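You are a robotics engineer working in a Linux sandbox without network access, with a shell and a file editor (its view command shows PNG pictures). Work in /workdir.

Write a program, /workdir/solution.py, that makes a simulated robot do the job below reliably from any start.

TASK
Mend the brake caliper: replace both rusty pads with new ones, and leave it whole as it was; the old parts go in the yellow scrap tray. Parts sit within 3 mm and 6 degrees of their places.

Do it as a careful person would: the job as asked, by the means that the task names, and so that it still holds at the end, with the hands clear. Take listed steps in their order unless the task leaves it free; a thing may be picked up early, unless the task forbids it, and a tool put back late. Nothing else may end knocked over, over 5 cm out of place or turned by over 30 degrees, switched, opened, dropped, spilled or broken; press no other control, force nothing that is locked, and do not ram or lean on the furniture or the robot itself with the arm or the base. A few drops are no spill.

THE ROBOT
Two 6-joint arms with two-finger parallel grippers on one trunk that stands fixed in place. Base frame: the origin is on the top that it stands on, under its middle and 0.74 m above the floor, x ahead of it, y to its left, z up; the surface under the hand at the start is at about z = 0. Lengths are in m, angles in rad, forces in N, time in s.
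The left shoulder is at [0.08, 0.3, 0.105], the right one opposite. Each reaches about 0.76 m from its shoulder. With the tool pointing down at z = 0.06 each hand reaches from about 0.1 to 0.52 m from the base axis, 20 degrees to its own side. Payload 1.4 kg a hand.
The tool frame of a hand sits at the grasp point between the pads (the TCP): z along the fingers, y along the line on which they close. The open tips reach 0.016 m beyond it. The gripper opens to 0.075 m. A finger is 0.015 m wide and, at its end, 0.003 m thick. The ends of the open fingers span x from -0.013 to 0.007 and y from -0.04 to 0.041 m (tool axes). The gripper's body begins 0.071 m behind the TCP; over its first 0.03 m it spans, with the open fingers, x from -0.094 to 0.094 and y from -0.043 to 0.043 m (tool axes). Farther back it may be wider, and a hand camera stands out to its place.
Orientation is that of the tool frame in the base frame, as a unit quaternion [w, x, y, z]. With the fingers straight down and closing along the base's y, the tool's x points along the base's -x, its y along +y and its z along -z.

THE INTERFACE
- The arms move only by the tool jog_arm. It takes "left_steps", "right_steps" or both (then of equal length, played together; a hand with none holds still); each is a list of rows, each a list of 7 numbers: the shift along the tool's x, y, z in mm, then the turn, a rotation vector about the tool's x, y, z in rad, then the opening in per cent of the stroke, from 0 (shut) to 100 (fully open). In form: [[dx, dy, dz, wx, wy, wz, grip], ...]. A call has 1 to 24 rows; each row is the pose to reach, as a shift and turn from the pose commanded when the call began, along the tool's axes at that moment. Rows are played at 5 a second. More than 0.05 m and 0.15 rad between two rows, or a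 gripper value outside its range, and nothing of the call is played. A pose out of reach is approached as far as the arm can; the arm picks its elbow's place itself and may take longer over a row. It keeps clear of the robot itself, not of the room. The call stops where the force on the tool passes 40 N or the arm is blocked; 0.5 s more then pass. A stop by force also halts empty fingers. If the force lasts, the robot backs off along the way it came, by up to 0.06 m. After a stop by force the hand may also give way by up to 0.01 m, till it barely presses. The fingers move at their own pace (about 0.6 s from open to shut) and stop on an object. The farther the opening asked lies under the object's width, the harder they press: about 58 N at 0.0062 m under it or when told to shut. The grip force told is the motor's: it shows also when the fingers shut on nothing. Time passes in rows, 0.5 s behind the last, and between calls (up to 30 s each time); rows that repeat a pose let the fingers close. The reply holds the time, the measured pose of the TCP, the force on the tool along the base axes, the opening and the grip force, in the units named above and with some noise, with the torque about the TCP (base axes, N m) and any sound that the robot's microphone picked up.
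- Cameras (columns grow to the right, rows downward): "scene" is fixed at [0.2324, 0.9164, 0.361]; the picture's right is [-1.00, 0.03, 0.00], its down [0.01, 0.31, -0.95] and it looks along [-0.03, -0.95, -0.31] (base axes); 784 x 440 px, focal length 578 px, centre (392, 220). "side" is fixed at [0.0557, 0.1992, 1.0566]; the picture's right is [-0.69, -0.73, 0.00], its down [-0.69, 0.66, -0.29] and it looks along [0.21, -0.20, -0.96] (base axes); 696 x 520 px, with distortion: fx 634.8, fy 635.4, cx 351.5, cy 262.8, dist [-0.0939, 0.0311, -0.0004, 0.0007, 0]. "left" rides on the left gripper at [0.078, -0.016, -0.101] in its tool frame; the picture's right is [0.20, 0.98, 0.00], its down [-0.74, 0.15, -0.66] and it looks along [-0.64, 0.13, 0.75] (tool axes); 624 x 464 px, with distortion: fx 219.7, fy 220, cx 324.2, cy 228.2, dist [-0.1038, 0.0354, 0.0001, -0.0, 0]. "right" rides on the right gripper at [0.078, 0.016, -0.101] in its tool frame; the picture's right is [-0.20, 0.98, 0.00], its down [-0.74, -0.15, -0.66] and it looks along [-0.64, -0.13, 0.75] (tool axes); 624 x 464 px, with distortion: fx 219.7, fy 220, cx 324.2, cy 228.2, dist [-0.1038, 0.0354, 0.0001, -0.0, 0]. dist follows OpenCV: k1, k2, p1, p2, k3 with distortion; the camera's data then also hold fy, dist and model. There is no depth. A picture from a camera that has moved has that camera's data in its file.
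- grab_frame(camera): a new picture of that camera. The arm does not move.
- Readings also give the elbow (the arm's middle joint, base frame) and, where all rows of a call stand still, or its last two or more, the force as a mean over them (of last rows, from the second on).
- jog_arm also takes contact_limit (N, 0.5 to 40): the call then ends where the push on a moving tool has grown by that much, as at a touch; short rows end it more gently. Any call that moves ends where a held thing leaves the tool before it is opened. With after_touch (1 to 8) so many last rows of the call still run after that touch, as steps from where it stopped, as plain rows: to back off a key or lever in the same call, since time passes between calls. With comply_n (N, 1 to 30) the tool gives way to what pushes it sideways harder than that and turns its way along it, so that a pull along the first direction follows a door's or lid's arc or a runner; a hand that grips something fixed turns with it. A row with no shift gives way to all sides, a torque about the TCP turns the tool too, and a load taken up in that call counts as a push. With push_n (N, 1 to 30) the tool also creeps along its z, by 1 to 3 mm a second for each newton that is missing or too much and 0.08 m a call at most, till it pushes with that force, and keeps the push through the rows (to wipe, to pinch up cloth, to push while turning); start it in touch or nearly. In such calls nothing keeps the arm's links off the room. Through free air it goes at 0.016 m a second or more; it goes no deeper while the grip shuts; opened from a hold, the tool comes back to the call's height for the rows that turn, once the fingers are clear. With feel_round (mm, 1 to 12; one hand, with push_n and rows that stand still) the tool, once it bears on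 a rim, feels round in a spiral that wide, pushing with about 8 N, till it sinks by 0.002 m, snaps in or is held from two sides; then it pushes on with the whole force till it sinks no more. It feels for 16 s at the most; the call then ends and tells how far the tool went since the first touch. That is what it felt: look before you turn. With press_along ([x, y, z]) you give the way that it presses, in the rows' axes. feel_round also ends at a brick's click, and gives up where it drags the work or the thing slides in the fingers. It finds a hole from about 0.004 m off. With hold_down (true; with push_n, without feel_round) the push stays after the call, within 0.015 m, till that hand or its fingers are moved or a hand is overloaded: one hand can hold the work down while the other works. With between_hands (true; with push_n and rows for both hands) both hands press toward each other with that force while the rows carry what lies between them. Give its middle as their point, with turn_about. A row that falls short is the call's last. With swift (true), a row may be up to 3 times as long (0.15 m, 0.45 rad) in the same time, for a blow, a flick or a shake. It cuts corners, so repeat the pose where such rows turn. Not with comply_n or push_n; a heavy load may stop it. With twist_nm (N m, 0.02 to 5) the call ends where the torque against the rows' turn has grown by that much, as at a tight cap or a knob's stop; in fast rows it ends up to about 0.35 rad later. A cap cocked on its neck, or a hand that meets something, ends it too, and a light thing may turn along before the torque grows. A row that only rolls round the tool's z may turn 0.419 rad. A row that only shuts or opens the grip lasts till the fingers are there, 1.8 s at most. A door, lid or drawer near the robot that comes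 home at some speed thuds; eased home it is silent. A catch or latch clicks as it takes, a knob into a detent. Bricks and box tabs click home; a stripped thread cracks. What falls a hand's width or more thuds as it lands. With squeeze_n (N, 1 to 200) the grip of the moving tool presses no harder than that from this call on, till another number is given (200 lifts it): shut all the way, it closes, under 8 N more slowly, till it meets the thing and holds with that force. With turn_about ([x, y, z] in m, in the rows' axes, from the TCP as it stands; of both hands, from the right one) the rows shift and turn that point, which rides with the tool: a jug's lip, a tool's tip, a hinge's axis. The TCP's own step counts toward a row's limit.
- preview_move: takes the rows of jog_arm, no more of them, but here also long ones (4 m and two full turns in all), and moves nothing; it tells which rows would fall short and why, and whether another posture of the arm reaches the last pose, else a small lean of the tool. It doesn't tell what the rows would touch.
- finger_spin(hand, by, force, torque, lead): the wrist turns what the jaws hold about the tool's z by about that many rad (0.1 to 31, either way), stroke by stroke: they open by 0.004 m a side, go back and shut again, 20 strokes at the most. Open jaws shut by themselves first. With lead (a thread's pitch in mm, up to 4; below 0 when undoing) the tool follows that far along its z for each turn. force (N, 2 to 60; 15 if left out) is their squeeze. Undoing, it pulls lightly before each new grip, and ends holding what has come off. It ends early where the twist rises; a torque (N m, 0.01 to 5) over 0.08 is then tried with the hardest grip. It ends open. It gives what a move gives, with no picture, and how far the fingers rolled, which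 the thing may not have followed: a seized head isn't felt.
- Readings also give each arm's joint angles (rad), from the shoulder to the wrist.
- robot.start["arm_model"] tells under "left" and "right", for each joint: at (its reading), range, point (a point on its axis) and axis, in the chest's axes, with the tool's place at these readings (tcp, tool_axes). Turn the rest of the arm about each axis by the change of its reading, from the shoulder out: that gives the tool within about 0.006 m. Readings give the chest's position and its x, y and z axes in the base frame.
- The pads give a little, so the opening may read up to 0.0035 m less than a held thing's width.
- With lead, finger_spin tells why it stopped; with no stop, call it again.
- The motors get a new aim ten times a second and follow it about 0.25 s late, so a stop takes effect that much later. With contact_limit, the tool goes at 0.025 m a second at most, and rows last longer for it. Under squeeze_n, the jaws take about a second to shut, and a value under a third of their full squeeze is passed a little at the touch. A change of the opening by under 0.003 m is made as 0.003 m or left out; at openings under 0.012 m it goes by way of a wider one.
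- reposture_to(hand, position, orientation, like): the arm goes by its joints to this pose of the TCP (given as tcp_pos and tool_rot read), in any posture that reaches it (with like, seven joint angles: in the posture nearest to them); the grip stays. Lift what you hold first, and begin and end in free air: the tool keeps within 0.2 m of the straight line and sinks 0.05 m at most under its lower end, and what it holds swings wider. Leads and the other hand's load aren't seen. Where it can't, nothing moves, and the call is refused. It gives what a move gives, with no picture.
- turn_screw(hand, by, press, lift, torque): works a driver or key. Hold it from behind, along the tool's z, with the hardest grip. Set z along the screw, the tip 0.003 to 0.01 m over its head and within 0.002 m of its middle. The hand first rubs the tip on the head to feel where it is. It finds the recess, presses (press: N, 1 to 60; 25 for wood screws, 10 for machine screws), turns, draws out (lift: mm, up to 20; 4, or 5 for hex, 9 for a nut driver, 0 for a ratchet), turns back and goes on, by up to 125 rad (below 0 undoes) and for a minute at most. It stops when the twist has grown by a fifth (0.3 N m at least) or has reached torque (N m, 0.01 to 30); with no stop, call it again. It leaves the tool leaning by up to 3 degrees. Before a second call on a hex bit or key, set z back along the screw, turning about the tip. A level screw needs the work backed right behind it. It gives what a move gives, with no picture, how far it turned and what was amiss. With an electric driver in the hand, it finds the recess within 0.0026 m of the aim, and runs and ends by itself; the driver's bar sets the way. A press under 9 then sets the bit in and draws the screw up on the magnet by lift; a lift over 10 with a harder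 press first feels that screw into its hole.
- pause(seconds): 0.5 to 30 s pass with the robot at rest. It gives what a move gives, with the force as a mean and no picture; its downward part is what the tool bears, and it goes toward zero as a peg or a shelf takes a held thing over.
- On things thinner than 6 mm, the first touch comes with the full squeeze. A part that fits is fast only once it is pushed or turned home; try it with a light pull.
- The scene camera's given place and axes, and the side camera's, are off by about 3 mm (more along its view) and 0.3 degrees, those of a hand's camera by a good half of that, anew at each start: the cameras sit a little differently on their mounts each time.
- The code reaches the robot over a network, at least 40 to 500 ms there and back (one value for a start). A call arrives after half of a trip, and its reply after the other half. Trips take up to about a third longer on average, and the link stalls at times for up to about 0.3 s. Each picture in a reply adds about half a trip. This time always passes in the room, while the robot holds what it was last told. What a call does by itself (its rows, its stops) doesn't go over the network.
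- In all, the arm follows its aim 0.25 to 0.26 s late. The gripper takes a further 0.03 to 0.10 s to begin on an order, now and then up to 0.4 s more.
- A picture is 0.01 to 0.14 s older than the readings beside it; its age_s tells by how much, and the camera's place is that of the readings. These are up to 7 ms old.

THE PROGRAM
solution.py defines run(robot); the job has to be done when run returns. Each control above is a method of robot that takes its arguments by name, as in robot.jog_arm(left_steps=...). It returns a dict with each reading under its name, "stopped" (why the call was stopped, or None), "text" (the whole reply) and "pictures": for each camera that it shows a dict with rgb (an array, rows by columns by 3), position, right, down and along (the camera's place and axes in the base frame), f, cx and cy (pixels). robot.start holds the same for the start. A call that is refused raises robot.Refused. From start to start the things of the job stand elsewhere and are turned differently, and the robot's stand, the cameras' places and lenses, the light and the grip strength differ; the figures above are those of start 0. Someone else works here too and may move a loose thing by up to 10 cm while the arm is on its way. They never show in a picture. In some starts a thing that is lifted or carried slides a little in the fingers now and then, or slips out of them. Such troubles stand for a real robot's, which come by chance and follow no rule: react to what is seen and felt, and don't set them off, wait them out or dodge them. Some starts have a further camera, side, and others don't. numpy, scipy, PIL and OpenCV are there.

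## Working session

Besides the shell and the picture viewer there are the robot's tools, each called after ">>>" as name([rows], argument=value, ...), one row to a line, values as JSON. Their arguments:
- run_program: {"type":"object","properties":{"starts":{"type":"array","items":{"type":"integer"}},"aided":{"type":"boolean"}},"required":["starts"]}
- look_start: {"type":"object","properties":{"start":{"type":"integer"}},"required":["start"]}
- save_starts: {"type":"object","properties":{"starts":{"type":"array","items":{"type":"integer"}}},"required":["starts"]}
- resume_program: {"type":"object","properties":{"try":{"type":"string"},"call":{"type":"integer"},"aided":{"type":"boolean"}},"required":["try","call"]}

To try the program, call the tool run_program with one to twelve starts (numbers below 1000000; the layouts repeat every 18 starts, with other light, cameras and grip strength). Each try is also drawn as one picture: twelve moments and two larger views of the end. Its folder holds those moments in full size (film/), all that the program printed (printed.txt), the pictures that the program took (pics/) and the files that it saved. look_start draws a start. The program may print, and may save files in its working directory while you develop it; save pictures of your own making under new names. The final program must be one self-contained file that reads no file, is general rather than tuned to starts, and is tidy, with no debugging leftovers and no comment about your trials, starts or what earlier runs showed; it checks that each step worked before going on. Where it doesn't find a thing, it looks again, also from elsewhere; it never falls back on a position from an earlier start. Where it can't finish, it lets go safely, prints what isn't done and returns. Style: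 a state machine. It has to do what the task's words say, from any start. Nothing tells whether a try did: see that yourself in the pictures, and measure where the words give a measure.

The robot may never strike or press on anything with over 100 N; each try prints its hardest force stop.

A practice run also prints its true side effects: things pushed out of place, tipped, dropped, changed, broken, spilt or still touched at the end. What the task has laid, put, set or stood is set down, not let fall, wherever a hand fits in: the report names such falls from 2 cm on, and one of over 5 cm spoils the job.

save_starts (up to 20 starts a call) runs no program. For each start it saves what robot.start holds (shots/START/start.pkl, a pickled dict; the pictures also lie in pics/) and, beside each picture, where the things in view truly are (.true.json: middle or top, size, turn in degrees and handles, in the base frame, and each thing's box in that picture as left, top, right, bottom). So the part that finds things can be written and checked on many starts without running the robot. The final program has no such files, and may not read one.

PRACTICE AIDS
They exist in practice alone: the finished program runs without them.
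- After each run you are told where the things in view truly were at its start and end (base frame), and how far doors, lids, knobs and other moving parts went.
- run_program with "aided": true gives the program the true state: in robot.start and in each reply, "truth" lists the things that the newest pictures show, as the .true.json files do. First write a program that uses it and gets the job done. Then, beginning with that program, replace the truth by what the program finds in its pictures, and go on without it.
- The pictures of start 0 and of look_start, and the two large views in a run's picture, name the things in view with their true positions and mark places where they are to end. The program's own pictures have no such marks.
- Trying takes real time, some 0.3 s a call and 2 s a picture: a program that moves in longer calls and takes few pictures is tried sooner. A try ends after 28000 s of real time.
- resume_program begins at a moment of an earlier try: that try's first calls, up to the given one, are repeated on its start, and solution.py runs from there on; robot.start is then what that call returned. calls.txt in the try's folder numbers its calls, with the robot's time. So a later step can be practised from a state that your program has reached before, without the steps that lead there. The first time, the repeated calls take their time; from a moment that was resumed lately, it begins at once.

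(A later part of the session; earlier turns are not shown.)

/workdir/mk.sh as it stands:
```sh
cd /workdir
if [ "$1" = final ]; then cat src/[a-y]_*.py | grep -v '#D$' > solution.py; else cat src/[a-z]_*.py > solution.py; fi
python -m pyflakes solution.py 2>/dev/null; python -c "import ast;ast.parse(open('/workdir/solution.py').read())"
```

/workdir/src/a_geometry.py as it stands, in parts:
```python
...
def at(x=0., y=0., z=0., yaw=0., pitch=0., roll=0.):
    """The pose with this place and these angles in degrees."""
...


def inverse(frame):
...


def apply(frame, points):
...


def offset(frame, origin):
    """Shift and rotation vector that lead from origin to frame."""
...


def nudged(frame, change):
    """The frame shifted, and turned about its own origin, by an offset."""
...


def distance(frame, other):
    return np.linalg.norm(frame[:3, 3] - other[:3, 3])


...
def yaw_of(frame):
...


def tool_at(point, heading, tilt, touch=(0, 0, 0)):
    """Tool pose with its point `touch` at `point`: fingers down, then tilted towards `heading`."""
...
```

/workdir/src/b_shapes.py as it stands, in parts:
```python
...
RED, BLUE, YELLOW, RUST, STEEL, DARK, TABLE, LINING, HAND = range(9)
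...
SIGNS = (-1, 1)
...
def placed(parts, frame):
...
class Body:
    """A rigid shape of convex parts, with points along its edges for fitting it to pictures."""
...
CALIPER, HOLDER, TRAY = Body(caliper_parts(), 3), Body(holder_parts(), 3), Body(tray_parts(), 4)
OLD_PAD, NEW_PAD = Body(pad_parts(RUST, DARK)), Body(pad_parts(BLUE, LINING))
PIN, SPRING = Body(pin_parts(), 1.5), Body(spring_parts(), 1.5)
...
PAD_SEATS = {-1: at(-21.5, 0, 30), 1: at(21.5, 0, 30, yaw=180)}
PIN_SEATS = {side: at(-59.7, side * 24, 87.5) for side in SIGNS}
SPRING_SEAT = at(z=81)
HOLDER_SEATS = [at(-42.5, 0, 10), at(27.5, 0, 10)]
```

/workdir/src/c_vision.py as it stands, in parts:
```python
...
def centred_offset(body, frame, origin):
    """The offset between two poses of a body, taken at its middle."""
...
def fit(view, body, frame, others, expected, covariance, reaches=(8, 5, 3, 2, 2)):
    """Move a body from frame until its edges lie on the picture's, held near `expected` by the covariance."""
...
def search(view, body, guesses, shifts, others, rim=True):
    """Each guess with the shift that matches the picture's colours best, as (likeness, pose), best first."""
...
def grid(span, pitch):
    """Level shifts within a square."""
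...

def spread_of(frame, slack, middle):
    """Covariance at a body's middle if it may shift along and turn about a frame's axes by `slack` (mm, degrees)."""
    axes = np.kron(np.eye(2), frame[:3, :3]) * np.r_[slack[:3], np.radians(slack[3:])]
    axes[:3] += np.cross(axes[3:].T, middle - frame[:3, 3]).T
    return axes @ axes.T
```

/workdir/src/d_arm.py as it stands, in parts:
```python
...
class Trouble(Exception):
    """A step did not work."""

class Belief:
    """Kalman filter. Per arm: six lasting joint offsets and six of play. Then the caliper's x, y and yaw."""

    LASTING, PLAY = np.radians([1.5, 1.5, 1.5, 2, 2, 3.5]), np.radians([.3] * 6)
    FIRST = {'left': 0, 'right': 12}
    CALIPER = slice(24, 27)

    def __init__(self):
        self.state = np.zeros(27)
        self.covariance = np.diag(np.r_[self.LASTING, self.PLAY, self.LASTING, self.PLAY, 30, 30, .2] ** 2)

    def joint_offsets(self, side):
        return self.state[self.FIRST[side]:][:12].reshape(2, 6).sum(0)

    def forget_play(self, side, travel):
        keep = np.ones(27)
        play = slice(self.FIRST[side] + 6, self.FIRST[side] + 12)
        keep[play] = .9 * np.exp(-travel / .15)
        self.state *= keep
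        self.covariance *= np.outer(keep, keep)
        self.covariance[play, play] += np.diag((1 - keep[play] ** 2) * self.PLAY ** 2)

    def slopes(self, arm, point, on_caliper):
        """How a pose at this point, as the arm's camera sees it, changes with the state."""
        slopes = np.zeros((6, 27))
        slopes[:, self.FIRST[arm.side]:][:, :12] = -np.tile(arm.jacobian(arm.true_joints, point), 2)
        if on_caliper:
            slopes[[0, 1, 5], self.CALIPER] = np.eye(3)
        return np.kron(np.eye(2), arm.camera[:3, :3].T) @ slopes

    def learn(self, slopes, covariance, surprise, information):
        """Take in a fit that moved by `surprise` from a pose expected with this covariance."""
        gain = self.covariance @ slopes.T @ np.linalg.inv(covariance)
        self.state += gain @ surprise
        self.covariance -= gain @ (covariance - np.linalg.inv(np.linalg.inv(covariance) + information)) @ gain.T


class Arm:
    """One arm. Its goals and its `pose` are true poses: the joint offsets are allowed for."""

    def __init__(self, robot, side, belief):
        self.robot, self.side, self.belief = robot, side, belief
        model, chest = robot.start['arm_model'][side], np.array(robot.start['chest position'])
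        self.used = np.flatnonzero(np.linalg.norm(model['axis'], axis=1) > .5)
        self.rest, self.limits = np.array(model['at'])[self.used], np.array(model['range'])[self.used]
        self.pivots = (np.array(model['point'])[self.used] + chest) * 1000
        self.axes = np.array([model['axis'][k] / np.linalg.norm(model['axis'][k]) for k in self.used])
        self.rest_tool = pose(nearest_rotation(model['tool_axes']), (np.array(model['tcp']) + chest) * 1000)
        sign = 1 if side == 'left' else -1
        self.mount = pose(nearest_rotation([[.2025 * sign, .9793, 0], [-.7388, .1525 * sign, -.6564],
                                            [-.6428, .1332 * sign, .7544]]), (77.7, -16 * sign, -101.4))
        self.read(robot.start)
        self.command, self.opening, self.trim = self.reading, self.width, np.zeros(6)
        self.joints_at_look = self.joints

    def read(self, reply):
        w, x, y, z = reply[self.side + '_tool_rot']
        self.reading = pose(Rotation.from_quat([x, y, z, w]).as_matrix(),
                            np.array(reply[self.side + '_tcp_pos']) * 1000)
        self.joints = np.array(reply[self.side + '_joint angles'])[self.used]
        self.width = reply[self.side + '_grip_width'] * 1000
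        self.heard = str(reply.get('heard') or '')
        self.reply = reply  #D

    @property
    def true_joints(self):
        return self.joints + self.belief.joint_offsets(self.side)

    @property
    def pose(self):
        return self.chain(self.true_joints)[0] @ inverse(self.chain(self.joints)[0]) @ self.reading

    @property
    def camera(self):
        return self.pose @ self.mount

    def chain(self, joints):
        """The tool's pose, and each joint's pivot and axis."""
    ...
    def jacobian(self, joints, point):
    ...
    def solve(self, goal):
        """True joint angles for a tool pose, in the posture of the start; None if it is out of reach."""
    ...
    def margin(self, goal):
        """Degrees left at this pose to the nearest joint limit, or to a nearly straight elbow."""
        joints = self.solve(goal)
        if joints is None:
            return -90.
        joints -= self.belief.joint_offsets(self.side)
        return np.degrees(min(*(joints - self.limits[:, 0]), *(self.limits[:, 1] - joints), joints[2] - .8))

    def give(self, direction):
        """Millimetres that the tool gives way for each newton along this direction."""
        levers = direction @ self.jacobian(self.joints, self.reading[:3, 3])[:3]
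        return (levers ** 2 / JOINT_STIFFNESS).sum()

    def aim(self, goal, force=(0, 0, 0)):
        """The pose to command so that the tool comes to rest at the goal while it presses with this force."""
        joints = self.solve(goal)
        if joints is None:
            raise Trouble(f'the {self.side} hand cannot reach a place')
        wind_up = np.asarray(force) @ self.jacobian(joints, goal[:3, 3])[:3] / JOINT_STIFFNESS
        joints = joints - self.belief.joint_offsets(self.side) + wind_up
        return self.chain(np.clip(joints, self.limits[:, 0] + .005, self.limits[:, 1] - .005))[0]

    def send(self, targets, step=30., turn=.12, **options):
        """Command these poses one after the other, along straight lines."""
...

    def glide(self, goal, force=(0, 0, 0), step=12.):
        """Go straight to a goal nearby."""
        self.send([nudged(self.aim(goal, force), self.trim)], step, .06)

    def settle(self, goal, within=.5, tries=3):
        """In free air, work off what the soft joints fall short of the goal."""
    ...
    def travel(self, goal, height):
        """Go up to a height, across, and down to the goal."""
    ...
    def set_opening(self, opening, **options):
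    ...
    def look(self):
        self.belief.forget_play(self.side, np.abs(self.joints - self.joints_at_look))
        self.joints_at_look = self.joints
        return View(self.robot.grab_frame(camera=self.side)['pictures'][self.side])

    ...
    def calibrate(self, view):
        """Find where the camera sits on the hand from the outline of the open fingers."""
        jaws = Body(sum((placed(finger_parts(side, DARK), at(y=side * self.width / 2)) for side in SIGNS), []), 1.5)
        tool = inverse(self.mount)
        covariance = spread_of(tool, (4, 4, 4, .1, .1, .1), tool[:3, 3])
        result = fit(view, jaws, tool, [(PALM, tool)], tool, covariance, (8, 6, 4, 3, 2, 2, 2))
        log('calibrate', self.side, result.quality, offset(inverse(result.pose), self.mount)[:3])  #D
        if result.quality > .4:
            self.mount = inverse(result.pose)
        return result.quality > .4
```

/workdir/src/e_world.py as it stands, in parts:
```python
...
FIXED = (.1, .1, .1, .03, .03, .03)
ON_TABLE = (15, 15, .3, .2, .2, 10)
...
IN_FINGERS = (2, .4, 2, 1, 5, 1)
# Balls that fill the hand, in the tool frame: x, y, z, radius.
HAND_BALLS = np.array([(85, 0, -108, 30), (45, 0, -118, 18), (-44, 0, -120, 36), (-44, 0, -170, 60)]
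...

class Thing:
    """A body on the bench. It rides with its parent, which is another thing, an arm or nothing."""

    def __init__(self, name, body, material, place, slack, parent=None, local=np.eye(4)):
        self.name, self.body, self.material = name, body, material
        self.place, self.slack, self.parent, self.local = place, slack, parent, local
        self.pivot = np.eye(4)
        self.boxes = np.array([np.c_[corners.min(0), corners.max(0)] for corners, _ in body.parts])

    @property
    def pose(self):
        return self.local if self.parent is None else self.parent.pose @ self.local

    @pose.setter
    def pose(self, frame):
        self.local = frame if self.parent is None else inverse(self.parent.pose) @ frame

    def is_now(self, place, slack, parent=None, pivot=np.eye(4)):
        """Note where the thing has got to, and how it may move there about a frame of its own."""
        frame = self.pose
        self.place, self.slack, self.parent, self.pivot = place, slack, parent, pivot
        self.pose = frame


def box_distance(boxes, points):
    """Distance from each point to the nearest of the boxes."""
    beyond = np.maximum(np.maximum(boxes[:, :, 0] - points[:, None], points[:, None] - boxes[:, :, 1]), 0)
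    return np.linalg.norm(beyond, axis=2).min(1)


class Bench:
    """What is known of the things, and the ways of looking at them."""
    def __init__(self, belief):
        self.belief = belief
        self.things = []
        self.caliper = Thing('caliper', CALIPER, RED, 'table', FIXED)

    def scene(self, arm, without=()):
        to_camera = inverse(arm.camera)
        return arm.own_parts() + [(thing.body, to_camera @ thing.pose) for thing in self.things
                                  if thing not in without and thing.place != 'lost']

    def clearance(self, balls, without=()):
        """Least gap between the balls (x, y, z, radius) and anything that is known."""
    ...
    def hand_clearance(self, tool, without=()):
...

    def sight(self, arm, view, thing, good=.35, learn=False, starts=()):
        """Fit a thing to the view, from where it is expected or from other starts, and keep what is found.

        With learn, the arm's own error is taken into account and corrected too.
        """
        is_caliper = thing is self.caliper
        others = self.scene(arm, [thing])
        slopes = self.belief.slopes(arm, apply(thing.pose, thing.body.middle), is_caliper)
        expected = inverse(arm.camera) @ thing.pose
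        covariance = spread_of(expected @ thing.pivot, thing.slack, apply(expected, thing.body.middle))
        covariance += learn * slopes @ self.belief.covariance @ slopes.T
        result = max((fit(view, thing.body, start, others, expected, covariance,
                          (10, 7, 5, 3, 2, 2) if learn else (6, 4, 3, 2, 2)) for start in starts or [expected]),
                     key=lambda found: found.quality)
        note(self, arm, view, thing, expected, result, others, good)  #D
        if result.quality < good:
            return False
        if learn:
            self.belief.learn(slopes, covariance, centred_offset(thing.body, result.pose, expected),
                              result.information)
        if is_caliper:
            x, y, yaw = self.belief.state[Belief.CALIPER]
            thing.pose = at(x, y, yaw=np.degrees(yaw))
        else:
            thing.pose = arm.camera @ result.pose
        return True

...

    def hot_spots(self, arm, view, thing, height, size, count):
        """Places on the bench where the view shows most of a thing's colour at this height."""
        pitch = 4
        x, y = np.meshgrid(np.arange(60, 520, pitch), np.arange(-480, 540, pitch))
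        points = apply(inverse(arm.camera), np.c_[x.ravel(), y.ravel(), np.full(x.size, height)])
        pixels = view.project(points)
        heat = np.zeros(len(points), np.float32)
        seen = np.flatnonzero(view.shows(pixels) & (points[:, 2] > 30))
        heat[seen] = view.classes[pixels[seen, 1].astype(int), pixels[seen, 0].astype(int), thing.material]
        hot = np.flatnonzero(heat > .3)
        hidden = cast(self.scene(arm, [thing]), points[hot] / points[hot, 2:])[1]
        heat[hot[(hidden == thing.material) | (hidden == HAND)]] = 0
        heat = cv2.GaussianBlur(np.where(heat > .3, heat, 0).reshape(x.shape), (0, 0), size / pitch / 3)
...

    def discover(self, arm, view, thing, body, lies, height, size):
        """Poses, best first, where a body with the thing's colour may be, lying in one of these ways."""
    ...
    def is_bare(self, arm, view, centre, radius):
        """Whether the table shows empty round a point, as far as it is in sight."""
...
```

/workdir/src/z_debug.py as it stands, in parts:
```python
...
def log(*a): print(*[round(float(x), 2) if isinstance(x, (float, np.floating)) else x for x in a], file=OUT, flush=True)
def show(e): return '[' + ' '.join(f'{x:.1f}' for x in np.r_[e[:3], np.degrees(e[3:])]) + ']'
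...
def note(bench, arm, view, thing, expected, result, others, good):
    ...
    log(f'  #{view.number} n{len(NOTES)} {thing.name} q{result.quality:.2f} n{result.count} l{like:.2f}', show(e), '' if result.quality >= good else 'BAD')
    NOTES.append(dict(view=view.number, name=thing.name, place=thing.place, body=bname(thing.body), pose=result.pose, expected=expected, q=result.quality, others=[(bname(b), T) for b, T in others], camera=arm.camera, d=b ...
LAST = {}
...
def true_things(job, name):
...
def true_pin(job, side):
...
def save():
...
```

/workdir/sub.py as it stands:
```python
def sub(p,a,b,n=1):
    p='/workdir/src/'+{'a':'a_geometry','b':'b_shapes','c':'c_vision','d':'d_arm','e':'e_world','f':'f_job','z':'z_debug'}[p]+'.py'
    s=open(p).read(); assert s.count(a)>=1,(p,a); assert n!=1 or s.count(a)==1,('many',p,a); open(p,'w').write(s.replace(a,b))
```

```bash
cd /workdir; python - <<'EOF'
from sub import sub
p='src/c_vision.py'; s=open(p).read()
s=s[:s.index('def spread_of')]; open(p,'w').write(s)
sub('a','''def distance(frame, other):''','''def levers(frame, point):
    """How a shift along and a turn about a frame's axes move a point that rides with it."""
    axes = np.kron(np.eye(2), frame[:3, :3])
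    axes[:3] += np.cross(axes[3:].T, point - frame[:3, 3]).T
    return axes


def in_radians(values):
    """Three lengths and three angles, the angles given in degrees."""
    return np.r_[values[:3], np.radians(values[3:])]


def distance(frame, other):''')
p='src/d_arm.py'; s=open(p).read()
a=s.index('class Belief'); b=s.index('class Arm')
s=s[:a]+'''class Belief:
    """Kalman filter over all that is estimated. Each subject has six numbers and a method to correct them."""

    def __init__(self):
        self.slots, self.covariance = {}, np.zeros((0, 0))

    def loosen(self, subject, keep, spreads):
        """Keep this share of what is known about a subject, and add fresh doubt."""
        if subject not in self.slots:
            self.slots[subject] = slice(len(self.covariance), len(self.covariance) + 6)
            self.covariance = np.pad(self.covariance, (0, 6))
        slot = self.slots[subject]
        self.covariance[slot] *= np.reshape(keep, (-1, 1))
        self.covariance[:, slot] *= keep
        self.covariance[slot, slot] += np.diag(spreads ** 2)

    def predict(self, dependence):
        """Covariance of a pose that depends on these subjects, and the gain that traces a change back to them."""
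        slopes = np.zeros((6, len(self.covariance)))
        for subject, matrix in dependence.items():
            slopes[:, self.slots[subject]] = matrix
        covariance = slopes @ self.covariance @ slopes.T
        return covariance, np.linalg.solve(covariance, slopes @ self.covariance).T

    def correct(self, change):
        for subject, slot in self.slots.items():
            subject.correct(change[slot])

    def sharpen(self, covariance, gain, information):
        self.covariance -= gain @ (covariance - np.linalg.inv(np.linalg.inv(covariance) + information)) @ gain.T
        self.covariance = (self.covariance + self.covariance.T) / 2


class JointOffsets:
    """By how much the joints truly stand off their readings."""

    def __init__(self, belief, degrees):
        self.angles, self.spreads = np.zeros(6), np.radians(degrees)
        belief.loosen(self, 0, self.spreads)

    def correct(self, change):
        self.angles += change


'''+s[b:]
open(p,'w').write(s)
sub('d',"        self.read(robot.start)\n","        self.lasting, self.play = JointOffsets(belief, [1.5, 1.5, 1.5, 2, 2, 3.5]), JointOffsets(belief, [.3] * 6)\n        self.read(robot.start)\n")
sub('d','''    @property
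    def true_joints(self):
        return self.joints + self.belief.joint_offsets(self.side)
''','''    @property
    def offsets(self):
        return self.lasting.angles + self.play.angles
''')
sub('d',"self.chain(self.true_joints)[0]","self.chain(self.joints + self.offsets)[0]")
sub('d',"joints -= self.belief.joint_offsets(self.side)","joints -= self.offsets")
sub('d',"joints - self.belief.joint_offsets(self.side) + wind_up","joints - self.offsets + wind_up")
sub('d',"        self.belief.forget_play(self.side, np.abs(self.joints - self.joints_at_look))\n",'''        """A new picture. The joints' play is the less certain the farther they have turned since the last one."""
        keep = .9 * np.exp(-np.abs(self.joints - self.joints_at_look) / .15)
        self.play.angles *= keep
        self.belief.loosen(self.play, keep, np.sqrt(1 - keep ** 2) * self.play.spreads)
''')
sub('d',"covariance = spread_of(tool, (4, 4, 4, .1, .1, .1), tool[:3, 3])","covariance = np.diag(in_radians((4, 4, 4, .1, .1, .1)) ** 2)")
sub('d','''    def glide(self, goal, force=(0, 0, 0), step=12.):
        """Go straight to a goal nearby."""
        self.send([nudged(self.aim(goal, force), self.trim)], step, .06)
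''','''    def glide(self, *goals, force=(0, 0, 0)):
        """Go slowly and straight through goals nearby."""
        self.send([nudged(self.aim(goal, force), self.trim) for goal in goals], 12., .06)
''')
sub('d',"levers = direction @ self.jacobian(self.joints, self.reading[:3, 3])[:3]\n        return (levers ** 2","arms = direction @ self.jacobian(self.joints, self.reading[:3, 3])[:3]\n        return (arms ** 2")

p='src/e_world.py'; s=open(p).read()
a=s.index('FIXED = '); b=s.index('# Balls that fill')
s=s[:a]+'''ON_TABLE = (15, 15, .2, .15, .15, 10)
STANDING = (12, 12, .3, .3, 3, 10)
LYING = (15, 15, 3, 4, 4, 12)
IN_SLOT = (1, 1, .4, .5, 2, 1.5)
ON_PADS = (2, 3, 2, 5, 4, 4)
IN_LUG = (4, .4, .4, .01, 2, 1.5)
IN_FINGERS = (2, .4, 2, 1, 5, 1)
DRIFT = (.3, .3, .3, .3, .3, .3)
'''+s[b:]
a=s.index('class Thing'); b=s.index('def box_distance')
s=s[:a]+'''class Thing:
    """A body on the bench. It rides with its parent, which is another thing, an arm or nothing."""

    def __init__(self, belief, name, body, material, place='lost', slack=ON_TABLE, parent=None, local=np.eye(4)):
        self.belief, self.name, self.body, self.material = belief, name, body, material
        self.boxes = np.array([np.c_[corners.min(0), corners.max(0)] for corners, _ in body.parts])
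        self.is_now(place, slack, parent, local)

    @property
    def pose(self):
        return self.local if self.parent is None else self.parent.pose @ self.local

    @property
    def known(self):
        return self.place != 'lost' and (not isinstance(self.parent, Thing) or self.parent.known)

    def is_now(self, place, slack, parent, local, pivot=np.eye(4)):
        """Note where the thing has got to, and how far it may be off there about a frame of its own."""
        self.place, self.slack, self.parent, self.local, self.pivot = place, in_radians(slack), parent, local, pivot
        self.doubt()

    def doubt(self):
        self.belief.loosen(self, 0, self.slack)

    def correct(self, change):
        self.local = self.local @ self.pivot @ nudged(np.eye(4), change) @ inverse(self.pivot)


'''+s[b:]
s=s.replace('''        self.belief = belief
        self.things = []
        self.caliper = Thing('caliper', CALIPER, RED, 'table', FIXED)
''','''        self.belief, self.things = belief, []

    def add(self, *description):
        self.things.append(Thing(self.belief, *description))
        return self.things[-1]
''').replace("thing.place != 'lost']","thing.known]")
a=s.index('    def sight('); b=s.index('    def hot_spots')
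s=s[:a]+'''    def sight(self, arm, view, thing, good=.4, starts=()):
        """Fit a thing to the view, from where it is expected or from other starts, and learn from the fit."""
        held = thing.parent is arm
        self.belief.loosen(thing, 1, thing.slack / 2 if held else np.minimum(thing.slack / 4, in_radians(DRIFT)))
        centre, dependence, link = apply(thing.pose, thing.body.middle), {}, thing
        while isinstance(link, Thing):
            dependence[link], link = levers(link.pose @ link.pivot, centre), link.parent
        if not held:
            dependence[arm.lasting] = dependence[arm.play] = -arm.jacobian(arm.joints + arm.offsets, centre)
        to_camera = np.kron(np.eye(2), arm.camera[:3, :3].T)
        covariance, gain = self.belief.predict({subject: to_camera @ matrix for subject, matrix in dependence.items()})
        expected, others = inverse(arm.camera) @ thing.pose, self.scene(arm, [thing])
        reaches = (10, 7, 5, 3, 2, 2) if thing.parent is None else (6, 4, 3, 2, 2)
        result = max((fit(view, thing.body, start, others, expected, covariance, reaches)
                      for start in starts or [expected]), key=lambda found: found.quality)
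        note(self, arm, view, thing, expected, result, others, good)  #D
        if result.quality < good:
            return False
        for _ in range(3):
            self.belief.correct(gain @ centred_offset(thing.body, result.pose, inverse(arm.camera) @ thing.pose))
        self.belief.sharpen(covariance, gain, result.information / 2)
        return True

    def track(self, arm, view, thing, good=.45):
        """Sight a thing, searching its neighbourhood if it is not quite where it is expected."""
        if self.sight(arm, view, thing, good + .1):
            return True
        thing.doubt()
        to_camera = inverse(arm.camera)
        centre = at(*apply(thing.pose, thing.body.middle))
        guesses = [to_camera @ centre @ at(z=z, yaw=yaw) @ inverse(centre) @ thing.pose
                   for yaw in (-6, 0, 6) for z in (-5, 0, 5)]
        found = search(view, thing.body, guesses, grid(24, 3) @ to_camera[:3, :3].T, self.scene(arm, [thing]))
        return self.sight(arm, view, thing, good, [to_camera @ thing.pose] + [start for _, start in found[:3]])

'''+s[b:]
open(p,'w').write(s)
sub('z',", d=bench.belief.state.copy()",", d=arm.offsets.copy()")
EOF
cat > src/f_job.py <<'EOF'
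# --------------------------------------------------------------------------- the job

CRUISE, CARRY = 135, 175          # heights of the tool when it is empty and when it carries a pad
TILT = 30                         # of the left hand at the caliper
TOUCH = (-2, 0, 10)               # where the fingers take a thing, in the tool frame
PARKED = 69.5                     # how far a pin is drawn to clear the pads and still hang in its lug
HARDEST = 30                      # newtons on a pin
PIN_GRIP = tool_at((5.7, 0, 0), 0, TILT, (-1.5, 0, 8))
SPRING_GRIP = tool_at((0, 0, 12.5), -90, TILT, TOUCH)
REST = {'left': tool_at((260, 300, 175), 0, 0), 'right': tool_at((250, -300, 175), 0, 0)}
LOOKOUTS = {'left': [(260, 130, 0), (260, 300, 0), (200, 60, -20), (330, 60, -20), (320, 230, -20)],
            'right': [(220, -190, 10), (320, -220, 10), (190, -120, 10), (330, -110, 20), (230, -330, 0)]}


def pad_grip(heading, tilt):
    """The fingers on both faces of the back plate, under its notch."""
    return tool_at((2.5, 0, 58), heading, tilt, TOUCH)


def turned(lies, step):
    return [at(yaw=yaw) @ lie for lie in lies for yaw in range(0, 360, step)]


class Job:
    """The state machine. Each state does one step, checks it, and returns the next state."""

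    def __init__(self, robot):
        belief = Belief()
        self.left, self.right = self.arms = [Arm(robot, side, belief) for side in ('left', 'right')]
        self.bench = Bench(belief)
        add = self.bench.add
        self.caliper = caliper = add('caliper', CALIPER, RED)
        self.tray, self.holder = add('tray', TRAY, YELLOW), add('holder', HOLDER, DARK)
        self.spring = add('spring', SPRING, STEEL, 'seated', IN_SLOT, caliper, SPRING_SEAT)
        self.pins = {side: add('pin', PIN, YELLOW, 'seated', IN_LUG, caliper, PIN_SEATS[side]) for side in SIGNS}
        self.old_pads = {side: add('old pad', OLD_PAD, RUST, 'seated', IN_SLOT, caliper, PAD_SEATS[side])
                         for side in SIGNS}
        self.new_pads = {side: add('new pad', NEW_PAD, BLUE, 'holder', IN_SLOT, self.holder, seat)
                         for side, seat in zip(SIGNS, HOLDER_SEATS)}
        self.part = self.side = None

    # ---- looking

    def find(self, arm, thing, lies, height, size, lookouts):
        """Look for a thing on the table from one lookout after the other."""
        contents = [part for part in self.bench.things if part.parent is thing and part.place != 'lost']
        whole = Body(thing.body.parts + sum((placed(part.body.parts, part.local) for part in contents), []), 20)
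        for x, y, heading in lookouts:
            arm.travel(tool_at((x, y, 195), heading, 8), CRUISE)
            view = arm.look()
            for frame in self.bench.discover(arm, view, thing, whole, lies, height, size):
                thing.is_now('table', ON_TABLE, None, at(*frame[:2, 3], yaw=yaw_of(frame)))
                if self.bench.track(arm, view, thing):
                    return
                thing.place = 'lost'
        raise Trouble(f'the {thing.name} is not to be found')

    def see(self, arm, thing):
        """Look at a thing afresh, and at what it rests in."""
        view = arm.look()
        if thing.parent is None:
            return self.bench.track(arm, view, thing)
        return (thing.parent is arm or self.bench.track(arm, view, thing.parent)) and self.bench.sight(arm, view, thing)

    def see_held(self, arm, thing, against=None):
        """Look at how a thing sits in the fingers, and at where it is to go."""
        view = arm.look()
        if not self.bench.sight(arm, view, thing):
            raise Trouble(f'the {thing.name} is not in the fingers as it was')
        if against and not self.bench.track(arm, view, against):
            raise Trouble(f'the {against.name} is not where it was')
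        return view

    # ---- handling

    def grasp(self, arm, thing, grip, opening, width, squeeze=200):
        """Come down on a thing, looking on the way, and shut the fingers on it."""
        heights = (30, 0) if thing.parent is self.caliper else (85, 30, 0)
        for loose in (thing, thing.parent):
            if loose not in (None, self.caliper):
                loose.doubt()
        arm.opening = opening
        arm.travel(at(z=heights[0]) @ thing.pose @ grip, CRUISE)
        for height in heights:
            if height < heights[0]:
                arm.glide(at(z=height + 22) @ thing.pose @ grip, at(z=height) @ thing.pose @ grip)
            if not self.see(arm, thing):
                raise Trouble(f'the {thing.name} is not where it was')
        arm.settle(thing.pose @ grip, .7)
        arm.set_opening(0, squeeze_n=squeeze)
        log('grasp', thing.name, arm.width, show(offset(arm.pose, thing.pose @ grip)))  #D
        if abs(arm.width - width) > 3.5:
            arm.set_opening(opening)
            raise Trouble(f'the fingers missed the {thing.name}')
        thing.is_now('held', IN_FINGERS, arm, inverse(grip), grip @ at(*TOUCH))

    def lift(self, arm, thing, height):
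        arm.glide(*(at(z=height * k / 3) @ arm.pose for k in (1, 2, 3)))
        self.see_held(arm, thing)

    def lower(self, arm, thing, goal, beyond):
        """Lower a held thing towards the goal till it bears; returns how far above the goal it stays."""
        tool = goal @ inverse(thing.local)
        height = reached = thing.pose[2, 3] - goal[2, 3]
        sag = thing.pose[2, 3] - (arm.command @ inverse(arm.aim(arm.pose)) @ thing.pose)[2, 3] + arm.trim[2]
        height -= sag
        while height > -beyond and reached - height - sag < 3.5:
            height -= np.clip(height - 3, 2.5, 9)
            arm.glide(at(z=height) @ tool)
            reached = thing.pose[2, 3] - goal[2, 3]
            log('  lower', round(height), round(sag, 1), show(offset(thing.pose, goal)))  #D
        return reached

    def let_go(self, arm, opening):
        """Take the load off, open the fingers and go up."""
        arm.glide(arm.pose)
        arm.set_opening(opening)
        arm.glide(at(z=35) @ arm.pose)

    def free_spots(self, thing, radius, grips):
        """Poses on the table for a thing, best first: clear all round, and in easy reach with each (arm, grip)."""
        x0, y0 = self.caliper.pose[:2, 3]
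        spots = []
        for x, y in itertools.product(np.arange(110, x0 + 40, 15), np.arange(-215, 260, 15)):
            room = self.bench.clearance(np.array([[x, y, 15, radius]]), [thing])
            for frame in [at(x, y, yaw=yaw) for yaw in range(0, 360, 15)] if room > 0 else []:
                if all((frame @ grip)[:2, 0] @ (arm.pivots[0, :2] - (x, y)) > 0 for arm, grip in grips):
                    gap = min(self.bench.hand_clearance(frame @ grip, [thing]) for _, grip in grips)
                    spots.append((min(room + 10, gap, 28) - .02 * np.hypot(x - x0, y - y0), frame))
        for score, frame in sorted(spots, key=lambda spot: -spot[0]):
            if score > 0 and all(arm.margin(at(z=z) @ frame @ grip) > 8 for arm, grip in grips for z in (0, 85)):
                log('spot', round(score), frame[:2, 3], yaw_of(frame))  #D
                yield frame

    def set_on_table(self, thing, grips, opening, slack):
        """Set a held thing down upright on bare table, where the grips can take it again."""
        arm, radius, tried = thing.parent, 42, []
        for spot in self.free_spots(thing, radius, [(arm, inverse(thing.local))] + grips):
            if any(distance(spot, other) < radius for other in tried):
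                continue
            tried.append(spot)
            arm.travel(at(z=45) @ spot @ inverse(thing.local), CRUISE if thing is self.spring else CARRY)
            if self.bench.is_bare(arm, self.see_held(arm, thing), spot[:3, 3], radius):
                arm.glide(at(z=12) @ spot @ inverse(thing.local))
                arm.settle(at(z=12) @ spot @ inverse(thing.local), 1)
                self.lower(arm, thing, spot, 14)
                thing.is_now('table', slack, None, spot)
                self.let_go(arm, opening)
                if not self.see(arm, thing):
                    raise Trouble(f'the {thing.name} did not stay where it was put')
                return
        raise Trouble(f'there is no room for the {thing.name}')

    def put_in_caliper(self, thing, seat, way_in):
        """Carry a held thing over its seat, look at each offset of the way in, and work it down."""
        arm = self.left

        def tool(step=np.eye(4)):
            return self.caliper.pose @ seat @ step @ inverse(thing.local)

        arm.travel(tool(way_in[0]), 0 if distance(arm.pose, tool()) < 60 else CARRY)
        for step in way_in:
            if step is not way_in[0]:
                arm.glide(tool(step))
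            self.see_held(arm, thing, self.caliper)
            arm.settle(tool(step))
        for _ in range(3):
            height = self.lower(arm, thing, self.caliper.pose @ seat @ at(x=way_in[-1][0, 3]), 6)
            if height < .5:
                return
            log('jiggle', height)  #D
            arm.glide(*(tool(at(x, y, height - 5)) for x, y in ((3, 0), (0, 4), (0, 4), (-2, 0), (0, -4), (0, -4), (0, 0))))
        if height > 4:
            arm.glide(tool(way_in[0]))
            raise Trouble(f'the {thing.name} does not go in')

    def drawn(self):
        """How far the pin at hand is out of its seat."""
        return -(inverse(self.caliper.pose @ PIN_SEATS[self.side]) @ self.part.pose)[0, 3]

    def pin_tool(self, drawn):
        return self.caliper.pose @ PIN_SEATS[self.side] @ at(x=-drawn) @ inverse(self.part.local)

    def slide_pin(self, target, hardest):
        """Slide the held pin along its holes, pressing as hard as that takes; a click at its seat ends it too."""
        arm, force = self.left, 0.
        sign = np.sign(target - self.drawn())
        direction = -sign * self.caliper.pose[:3, 0]
        for _ in range(60):
            goal = self.drawn() + sign * min(5, sign * (target - self.drawn()))
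            arm.glide(self.pin_tool(goal), force=force * direction)
            lag = sign * (goal - self.drawn())
            log(f'  slide {goal:.0f} F{force:.1f}', show(offset(arm.pose, self.pin_tool(goal))), arm.reply['left_force'], arm.heard, true_pin(self, self.side))  #D
            if sign * (target - self.drawn()) < 1 or (force >= hardest and lag > 3) or (arm.heard and goal < 4):
                break
            force = 0 if lag < -4 else np.clip(force + lag / arm.give(direction), 0, hardest)
        arm.glide(self.pin_tool(self.drawn() - .3 * sign * force))

    def release_pin(self, place):
        pin, drawn = self.part, self.drawn()
        in_lug = at(x=27 + max(drawn, 0))
        pin.is_now(place, IN_LUG, self.caliper,
                   PIN_SEATS[self.side] @ at(x=-drawn) @ in_lug @ at(pitch=-3 * (drawn > 50)) @ inverse(in_lug), in_lug)
        self.let_go(self.left, 30)
        if not self.see(self.left, pin):
            raise Trouble('the pin is not in its lug')
        log('released', self.drawn(), true_pin(self, self.side))  #D

    # ---- states

    def survey(self):
        for arm in self.arms:
            arm.travel(REST[arm.side], 0)
            arm.calibrate(arm.look())
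        self.find(self.left, self.caliper, [at(yaw=yaw) for yaw in range(-20, 21, 10)], 50, 70, LOOKOUTS['left'])
        self.find(self.left, self.tray, turned([np.eye(4)], 10)[:18], 10, 100, LOOKOUTS['left'][1:])
        self.find(self.right, self.holder, turned([np.eye(4)], 10), 12, 80, LOOKOUTS['right'])
        self.right.travel(REST['right'], CRUISE)
        return self.choose

    def choose(self):
        """Go on with the first step that is still to do."""
        stripping = any(pad.place != 'tray' for pad in self.old_pads.values())
        refitting = stripping or any(pad.place != 'seated' for pad in self.new_pads.values())
        steps = [(self.pins, 'parked', self.take_pin)] * refitting
        steps += [({0: self.spring}, 'table', self.take_spring)] * refitting
        steps += [(self.old_pads, 'tray', self.take_old_pad), (self.new_pads, 'seated', self.take_new_pad),
                  ({0: self.spring}, 'seated', self.take_spring), (self.pins, 'seated', self.take_pin)]
        self.refitting = refitting
        for parts, place, state in steps:
            for self.side, self.part in parts.items():
                if self.part.place != place:
                    return state
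        return self.inspect

    def take_pin(self):
        self.grasp(self.left, self.part, PIN_GRIP, 30, 13.5)
        return self.park_pin if self.refitting else self.press_pin

    def park_pin(self):
        for hardest in (HARDEST, 4, 4, 4):
            self.slide_pin(PARKED, hardest)
            self.see_held(self.left, self.part, self.caliper)
            self.left.settle(self.pin_tool(self.drawn()))
            log('drawn', self.drawn(), true_pin(self, self.side))  #D
            if abs(self.drawn() - PARKED) < 1.5:
                break
        self.release_pin('parked')
        if not PARKED - 3 < self.drawn() < PARKED + 5:
            self.part.place = 'ajar'
            raise Trouble('the pin is not drawn as far as it should be')
        return self.choose

    def press_pin(self):
        self.left.settle(self.pin_tool(self.drawn()))
        self.slide_pin(-12, HARDEST)
        self.release_pin('seated')
        if self.drawn() > 2:
            self.part.place = 'ajar'
            raise Trouble('the pin is not home')
        return self.choose

    def take_spring(self):
        seated = self.spring.parent is self.caliper
        self.grasp(self.left, self.spring, SPRING_GRIP, 64, 50, 20)
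        self.lift(self.left, self.spring, 24 if seated else 12)
        return self.set_spring_aside if self.refitting else self.seat_spring

    def set_spring_aside(self):
        self.set_on_table(self.spring, [], 66, ON_TABLE)
        return self.choose

    def seat_spring(self):
        arm, spring = self.left, self.spring
        self.put_in_caliper(spring, SPRING_SEAT, [at(z=28), at(z=8)])
        spring.is_now('seated', ON_PADS, self.caliper, SPRING_SEAT, at(z=12))
        self.let_go(arm, 62)
        seen = self.see(arm, spring)
        arm.travel(self.caliper.pose @ tool_at((-20, 0, 140), 0, 15), CRUISE)
        seen = self.see(arm, spring) and seen
        error = offset(spring.local, SPRING_SEAT)
        log('spring', show(error), true_things(self, 'pad spring'))  #D
        if not seen or (np.abs(error) > in_radians((2, 1.8, 1.5, 4, 3, 4))).any():
            spring.place = 'ajar'
            raise Trouble('the spring does not lie in the notches')
        return self.choose

    def take_old_pad(self):
        self.grasp(self.left, self.part, pad_grip(90 * self.side, TILT), 22, 5)
        self.lift(self.left, self.part, 76)
        return self.lay_in_tray

    def lay_in_tray(self):
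        """Put the pad's foot on the tray's floor, leaning far over, so that it lies down as the fingers leave."""
        arm, pad = self.part.parent, self.part
        arm.travel(tool_at((*self.tray.pose[:2, 3] + (20, -20), 185), -60, 15), CARRY)
        self.tray.doubt()
        self.see_held(arm, pad, self.tray)
        options = []
        for yaw, way in itertools.product(range(0, 360, 15), SIGNS):
            foot = at(0, 45 * self.side, 4, yaw=yaw) @ at(x=-33 * way)
            leaning, flat = (foot @ at(pitch=way * lean) @ at(x=-15 * (way > 0)) for lean in (45, 90))
            tool = self.tray.pose @ leaning @ inverse(pad.local)
            ease = min(self.bench.hand_clearance(tool, [pad]), arm.margin(tool), arm.margin(at(z=50) @ tool))
            options.append((ease, leaning, flat))
        ease, leaning, flat = max(options, key=lambda option: option[0])
        log('tray', ease)  #D
        arm.travel(at(z=45) @ self.tray.pose @ leaning @ inverse(pad.local), 150)
        self.see_held(arm, pad, self.tray)
        arm.glide(at(z=20) @ self.tray.pose @ leaning @ inverse(pad.local))
        self.lower(arm, pad, self.tray.pose @ leaning, 14)
        pad.is_now('tray', LYING, self.tray, flat, at(*pad.body.middle, pitch=90))
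        arm.set_opening(30)
        arm.glide(arm.pose @ at(z=-35), at(z=40) @ arm.pose @ at(z=-35))
        view = arm.look()
        self.bench.track(arm, view, self.tray)
        self.bench.track(arm, view, pad, .3)
        log('laid', true_things(self, 'rusty pad'))  #D
        return self.choose

    def take_new_pad(self):
        pad = self.part
        if pad.place == 'table':
            self.right.travel(REST['right'], CRUISE)
            self.grasp(self.left, pad, pad_grip(90 * self.side, TILT), 26, 5)
            self.lift(self.left, pad, 12)
            return self.seat_pad
        arm = self.right
        self.left.travel(REST['left'], CRUISE)
        grips = [pad_grip(heading, tilt) for tilt in (10, 20, 30, 40) for heading in (90, -90)]
        grip = max(grips, key=lambda grip: min(12, *(arm.margin(at(z=z) @ pad.pose @ grip) for z in (0, 85))))
        self.grasp(arm, pad, grip, 22, 5)
        self.lift(arm, pad, 30)
        return self.stand_pad

    def stand_pad(self):
        self.set_on_table(self.part, [(self.left, pad_grip(90 * self.side, TILT))], 22, STANDING)
        return self.choose

    def seat_pad(self):
        arm, pad, seat = self.left, self.part, PAD_SEATS[self.side]
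        self.put_in_caliper(pad, seat, [at(x=5, z=76), at(x=4, z=56), at(x=.8, z=51)])
        pad.is_now('seated', IN_SLOT, self.caliper, seat)
        self.let_go(arm, 20)
        if not self.see(arm, pad):
            raise Trouble('the new pad does not sit in the caliper')
        log('fitted', show(offset(pad.local, seat)), true_things(self, 'new blue pad'))  #D
        return self.choose

    def inspect(self):
        self.left.travel(self.caliper.pose @ tool_at((-20, 0, 140), 0, 15), CRUISE)
        self.see(self.left, self.spring)
        self.left.travel(REST['left'], CRUISE)
        return None


def run(robot):
    job = Job(robot)
    state, troubles = job.survey, 0
    try:  #D
        while state:
            log('==', state.__name__, LAST['r'].get('clock'))  #D
            try:
                state = state()
            except Trouble as trouble:
                log('TROUBLE', trouble)  #D
                print(trouble)
                troubles += 1
                state = job.choose if job.part and job.part.place == 'ajar' and troubles < 4 else None
    finally:  #D
        save()  #D
EOF
sh mk.sh
```

```text
(no output)
```

>>> run_program(starts=[1,4,8], aided=true)

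```text
start 1: the program ran to its end; ended at 144 s after 122 calls; force stops 0; side effects: bp worn pad0 is still touched; picture: runs/012_start1/film.png
truly, at the start (base frame, m): new blue pad middle [0.206, -0.105, 0.043], turned -90.0 degrees; new blue pad middle [0.276, -0.105, 0.043], turned -90.0 degrees; pad spring middle [0.36, 0.1, 0.087], turned -90.0 degrees; pad pin middle [0.352, 0.124, 0.087], turned -90.0 degrees; pad pin middle [0.352, 0.076, 0.087], turned -90.0 degrees; rusty pad middle [0.346, 0.1, 0.063], turned -90.0 degrees; rusty pad middle [0.374, 0.1, 0.063], turned 90.0 degrees; scrap top [0.32, 0.355, 0.004], turned -90.0 degrees; yellow scrap tray middle [0.32, 0.355, 0.014], turned -90.0 degrees; leaflet middle [0.55, 0.222, 0.133], turned -92.0 degrees; pad holder middle [0.241, -0.105, 0.013], turned -90.0 degrees; brake fluid bottle middle [0.68, -0.32, 0.088], turned -90.0 degrees; copper grease can middle [0.67, -0.42, 0.108], turned -105.0 degrees; brake pad box middle [0.67, 0.59, 0.038], turned -86.0 degrees; engine oil bottle middle [0.67, -0.65, 0.112], turned -82.0 degrees
truly, at the end (base frame, m): new blue pad middle [0.206, -0.105, 0.043], turned -90.0 degrees; new blue pad middle [0.276, -0.105, 0.043], turned -90.0 degrees; pad spring middle [0.356, -0.064, 0.006], turned -15.0 degrees; pad pin middle [0.283, 0.124, 0.084], turned -90.0 degrees; pad pin middle [0.283, 0.076, 0.084], turned -90.0 degrees; rusty pad middle [0.315, 0.294, 0.066], turned -3.0 degrees; rusty pad middle [0.374, 0.1, 0.063], turned 90.0 degrees; scrap top [0.32, 0.355, 0.004], turned -90.0 degrees; yellow scrap tray middle [0.32, 0.355, 0.014], turned -90.0 degrees; leaflet middle [0.55, 0.222, 0.133], turned -92.0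 degrees; pad holder middle [0.241, -0.105, 0.013], turned -90.0 degrees; brake fluid bottle middle [0.68, -0.32, 0.088], turned -90.0 degrees; copper grease can middle [0.67, -0.42, 0.108], turned -105.0 degrees
the old pad is not in the fingers as it was

start 4: the program ran to its end; ended at 180 s after 151 calls; force stops 0; side effects: none; picture: runs/012_start4/film.png
truly, at the start (base frame, m): new blue pad middle [0.301, -0.082, 0.043], turned -88.0 degrees; new blue pad middle [0.371, -0.08, 0.043], turned -88.0 degrees; pad spring middle [0.26, 0.1, 0.087], turned -90.0 degrees; pad pin middle [0.252, 0.124, 0.087], turned -90.0 degrees; pad pin middle [0.252, 0.076, 0.087], turned -90.0 degrees; rusty pad middle [0.246, 0.1, 0.063], turned -90.0 degrees; rusty pad middle [0.274, 0.1, 0.063], turned 90.0 degrees; scrap top [0.22, 0.355, 0.004], turned -90.0 degrees; yellow scrap tray middle [0.22, 0.355, 0.014], turned -90.0 degrees; leaflet middle [0.464, 0.237, 0.133], turned -83.0 degrees; brake fluid bottle middle [0.58, -0.32, 0.088], turned -90.0 degrees; copper grease can middle [0.57, -0.42, 0.108], turned -105.0 degrees; pad holder middle [0.336, -0.081, 0.013], turned -88.0 degrees; engine oil bottle middle [0.57, -0.65, 0.112], turned -82.0 degrees; brake pad box middle [0.57, 0.59, 0.038], turned -86.0 degrees
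truly, at the end (base frame, m): new blue pad middle [0.301, -0.083, 0.043], turned -89.0 degrees; new blue pad middle [0.371, -0.08, 0.043], turned -88.0 degrees; pad spring middle [0.189, -0.081, 0.006], turned 14.0 degrees; pad pin middle [0.182, 0.124, 0.084], turned -89.0 degrees; pad pin middle [0.183, 0.076, 0.084], turned -90.0 degrees; rusty pad middle [0.216, 0.301, 0.012], turned -13.0 degrees; rusty pad middle [0.223, 0.387, 0.012], turned -160.0 degrees; scrap top [0.22, 0.355, 0.004], turned -90.0 degrees; pad holder middle [0.336, -0.081, 0.013], turned -88.0 degrees; yellow scrap tray middle [0.22, 0.355, 0.014], turned -90.0 degrees; leaflet middle [0.464, 0.237, 0.133], turned -83.0 degrees; brake fluid bottle middle [0.58, -0.32, 0.088], turned -90.0 degrees; copper grease can middle [0.57, -0.42, 0.108], turned -105.0 degrees; brake pad box middle [0.57, 0.59, 0.038], turned -86.0 degrees
the right hand was stopped: stopped in row 3 (right hand): the held thing left the tool; the commanded pose is now the measured one

start 8: the program ran to its end; ended at 253 s after 213 calls; force stops 0; side effects: bp pad1 is still touched; picture: runs/012_start8/film.png
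truly, at the start (base frame, m): new blue pad middle [0.125, -0.088, 0.043], turned -108.0 degrees; new blue pad middle [0.192, -0.11, 0.043], turned -108.0 degrees; pad spring middle [0.26, 0.1, 0.087], turned -90.0 degrees; pad pin middle [0.252, 0.124, 0.087], turned -90.0 degrees; pad pin middle [0.252, 0.076, 0.087], turned -90.0 degrees; rusty pad middle [0.246, 0.1, 0.063], turned -90.0 degrees; rusty pad middle [0.274, 0.1, 0.063], turned 90.0 degrees; scrap top [0.22, 0.355, 0.004], turned -90.0 degrees; yellow scrap tray middle [0.22, 0.355, 0.014], turned -90.0 degrees; brake fluid bottle middle [0.58, -0.32, 0.088], turned -90.0 degrees; copper grease can middle [0.57, -0.42, 0.108], turned -105.0 degrees; leaflet middle [0.471, 0.099, 0.133], turned -88.0 degrees; pad holder middle [0.159, -0.099, 0.013], turned -108.0 degrees; engine oil bottle middle [0.57, -0.65, 0.112], turned -82.0 degrees; brake pad box middle [0.57, 0.59, 0.038], turned -86.0 degrees
truly, at the end (base frame, m): new blue pad middle [0.246, 0.101, 0.063], turned -90.0 degrees; new blue pad middle [0.192, -0.11, 0.071], turned -108.0 degrees; pad spring middle [0.297, -0.079, 0.006], turned -30.0 degrees; pad pin middle [0.182, 0.125, 0.084], turned -91.0 degrees; pad pin middle [0.186, 0.076, 0.085], turned -91.0 degrees; rusty pad middle [0.215, 0.3, 0.012], turned -15.0 degrees; rusty pad middle [0.209, 0.408, 0.012], turned -138.0 degrees; scrap top [0.22, 0.356, 0.004], turned -90.0 degrees; pad holder middle [0.159, -0.099, 0.013], turned -108.0 degrees; yellow scrap tray middle [0.22, 0.356, 0.014], turned -90.0 degrees; leaflet middle [0.471, 0.099, 0.133], turned -88.0 degrees; brake fluid bottle middle [0.58, -0.32, 0.088], turned -90.0 degrees; brake pad box middle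 [0.57, 0.59, 0.038], turned -86.0 degrees
there is no room for the new pad
```

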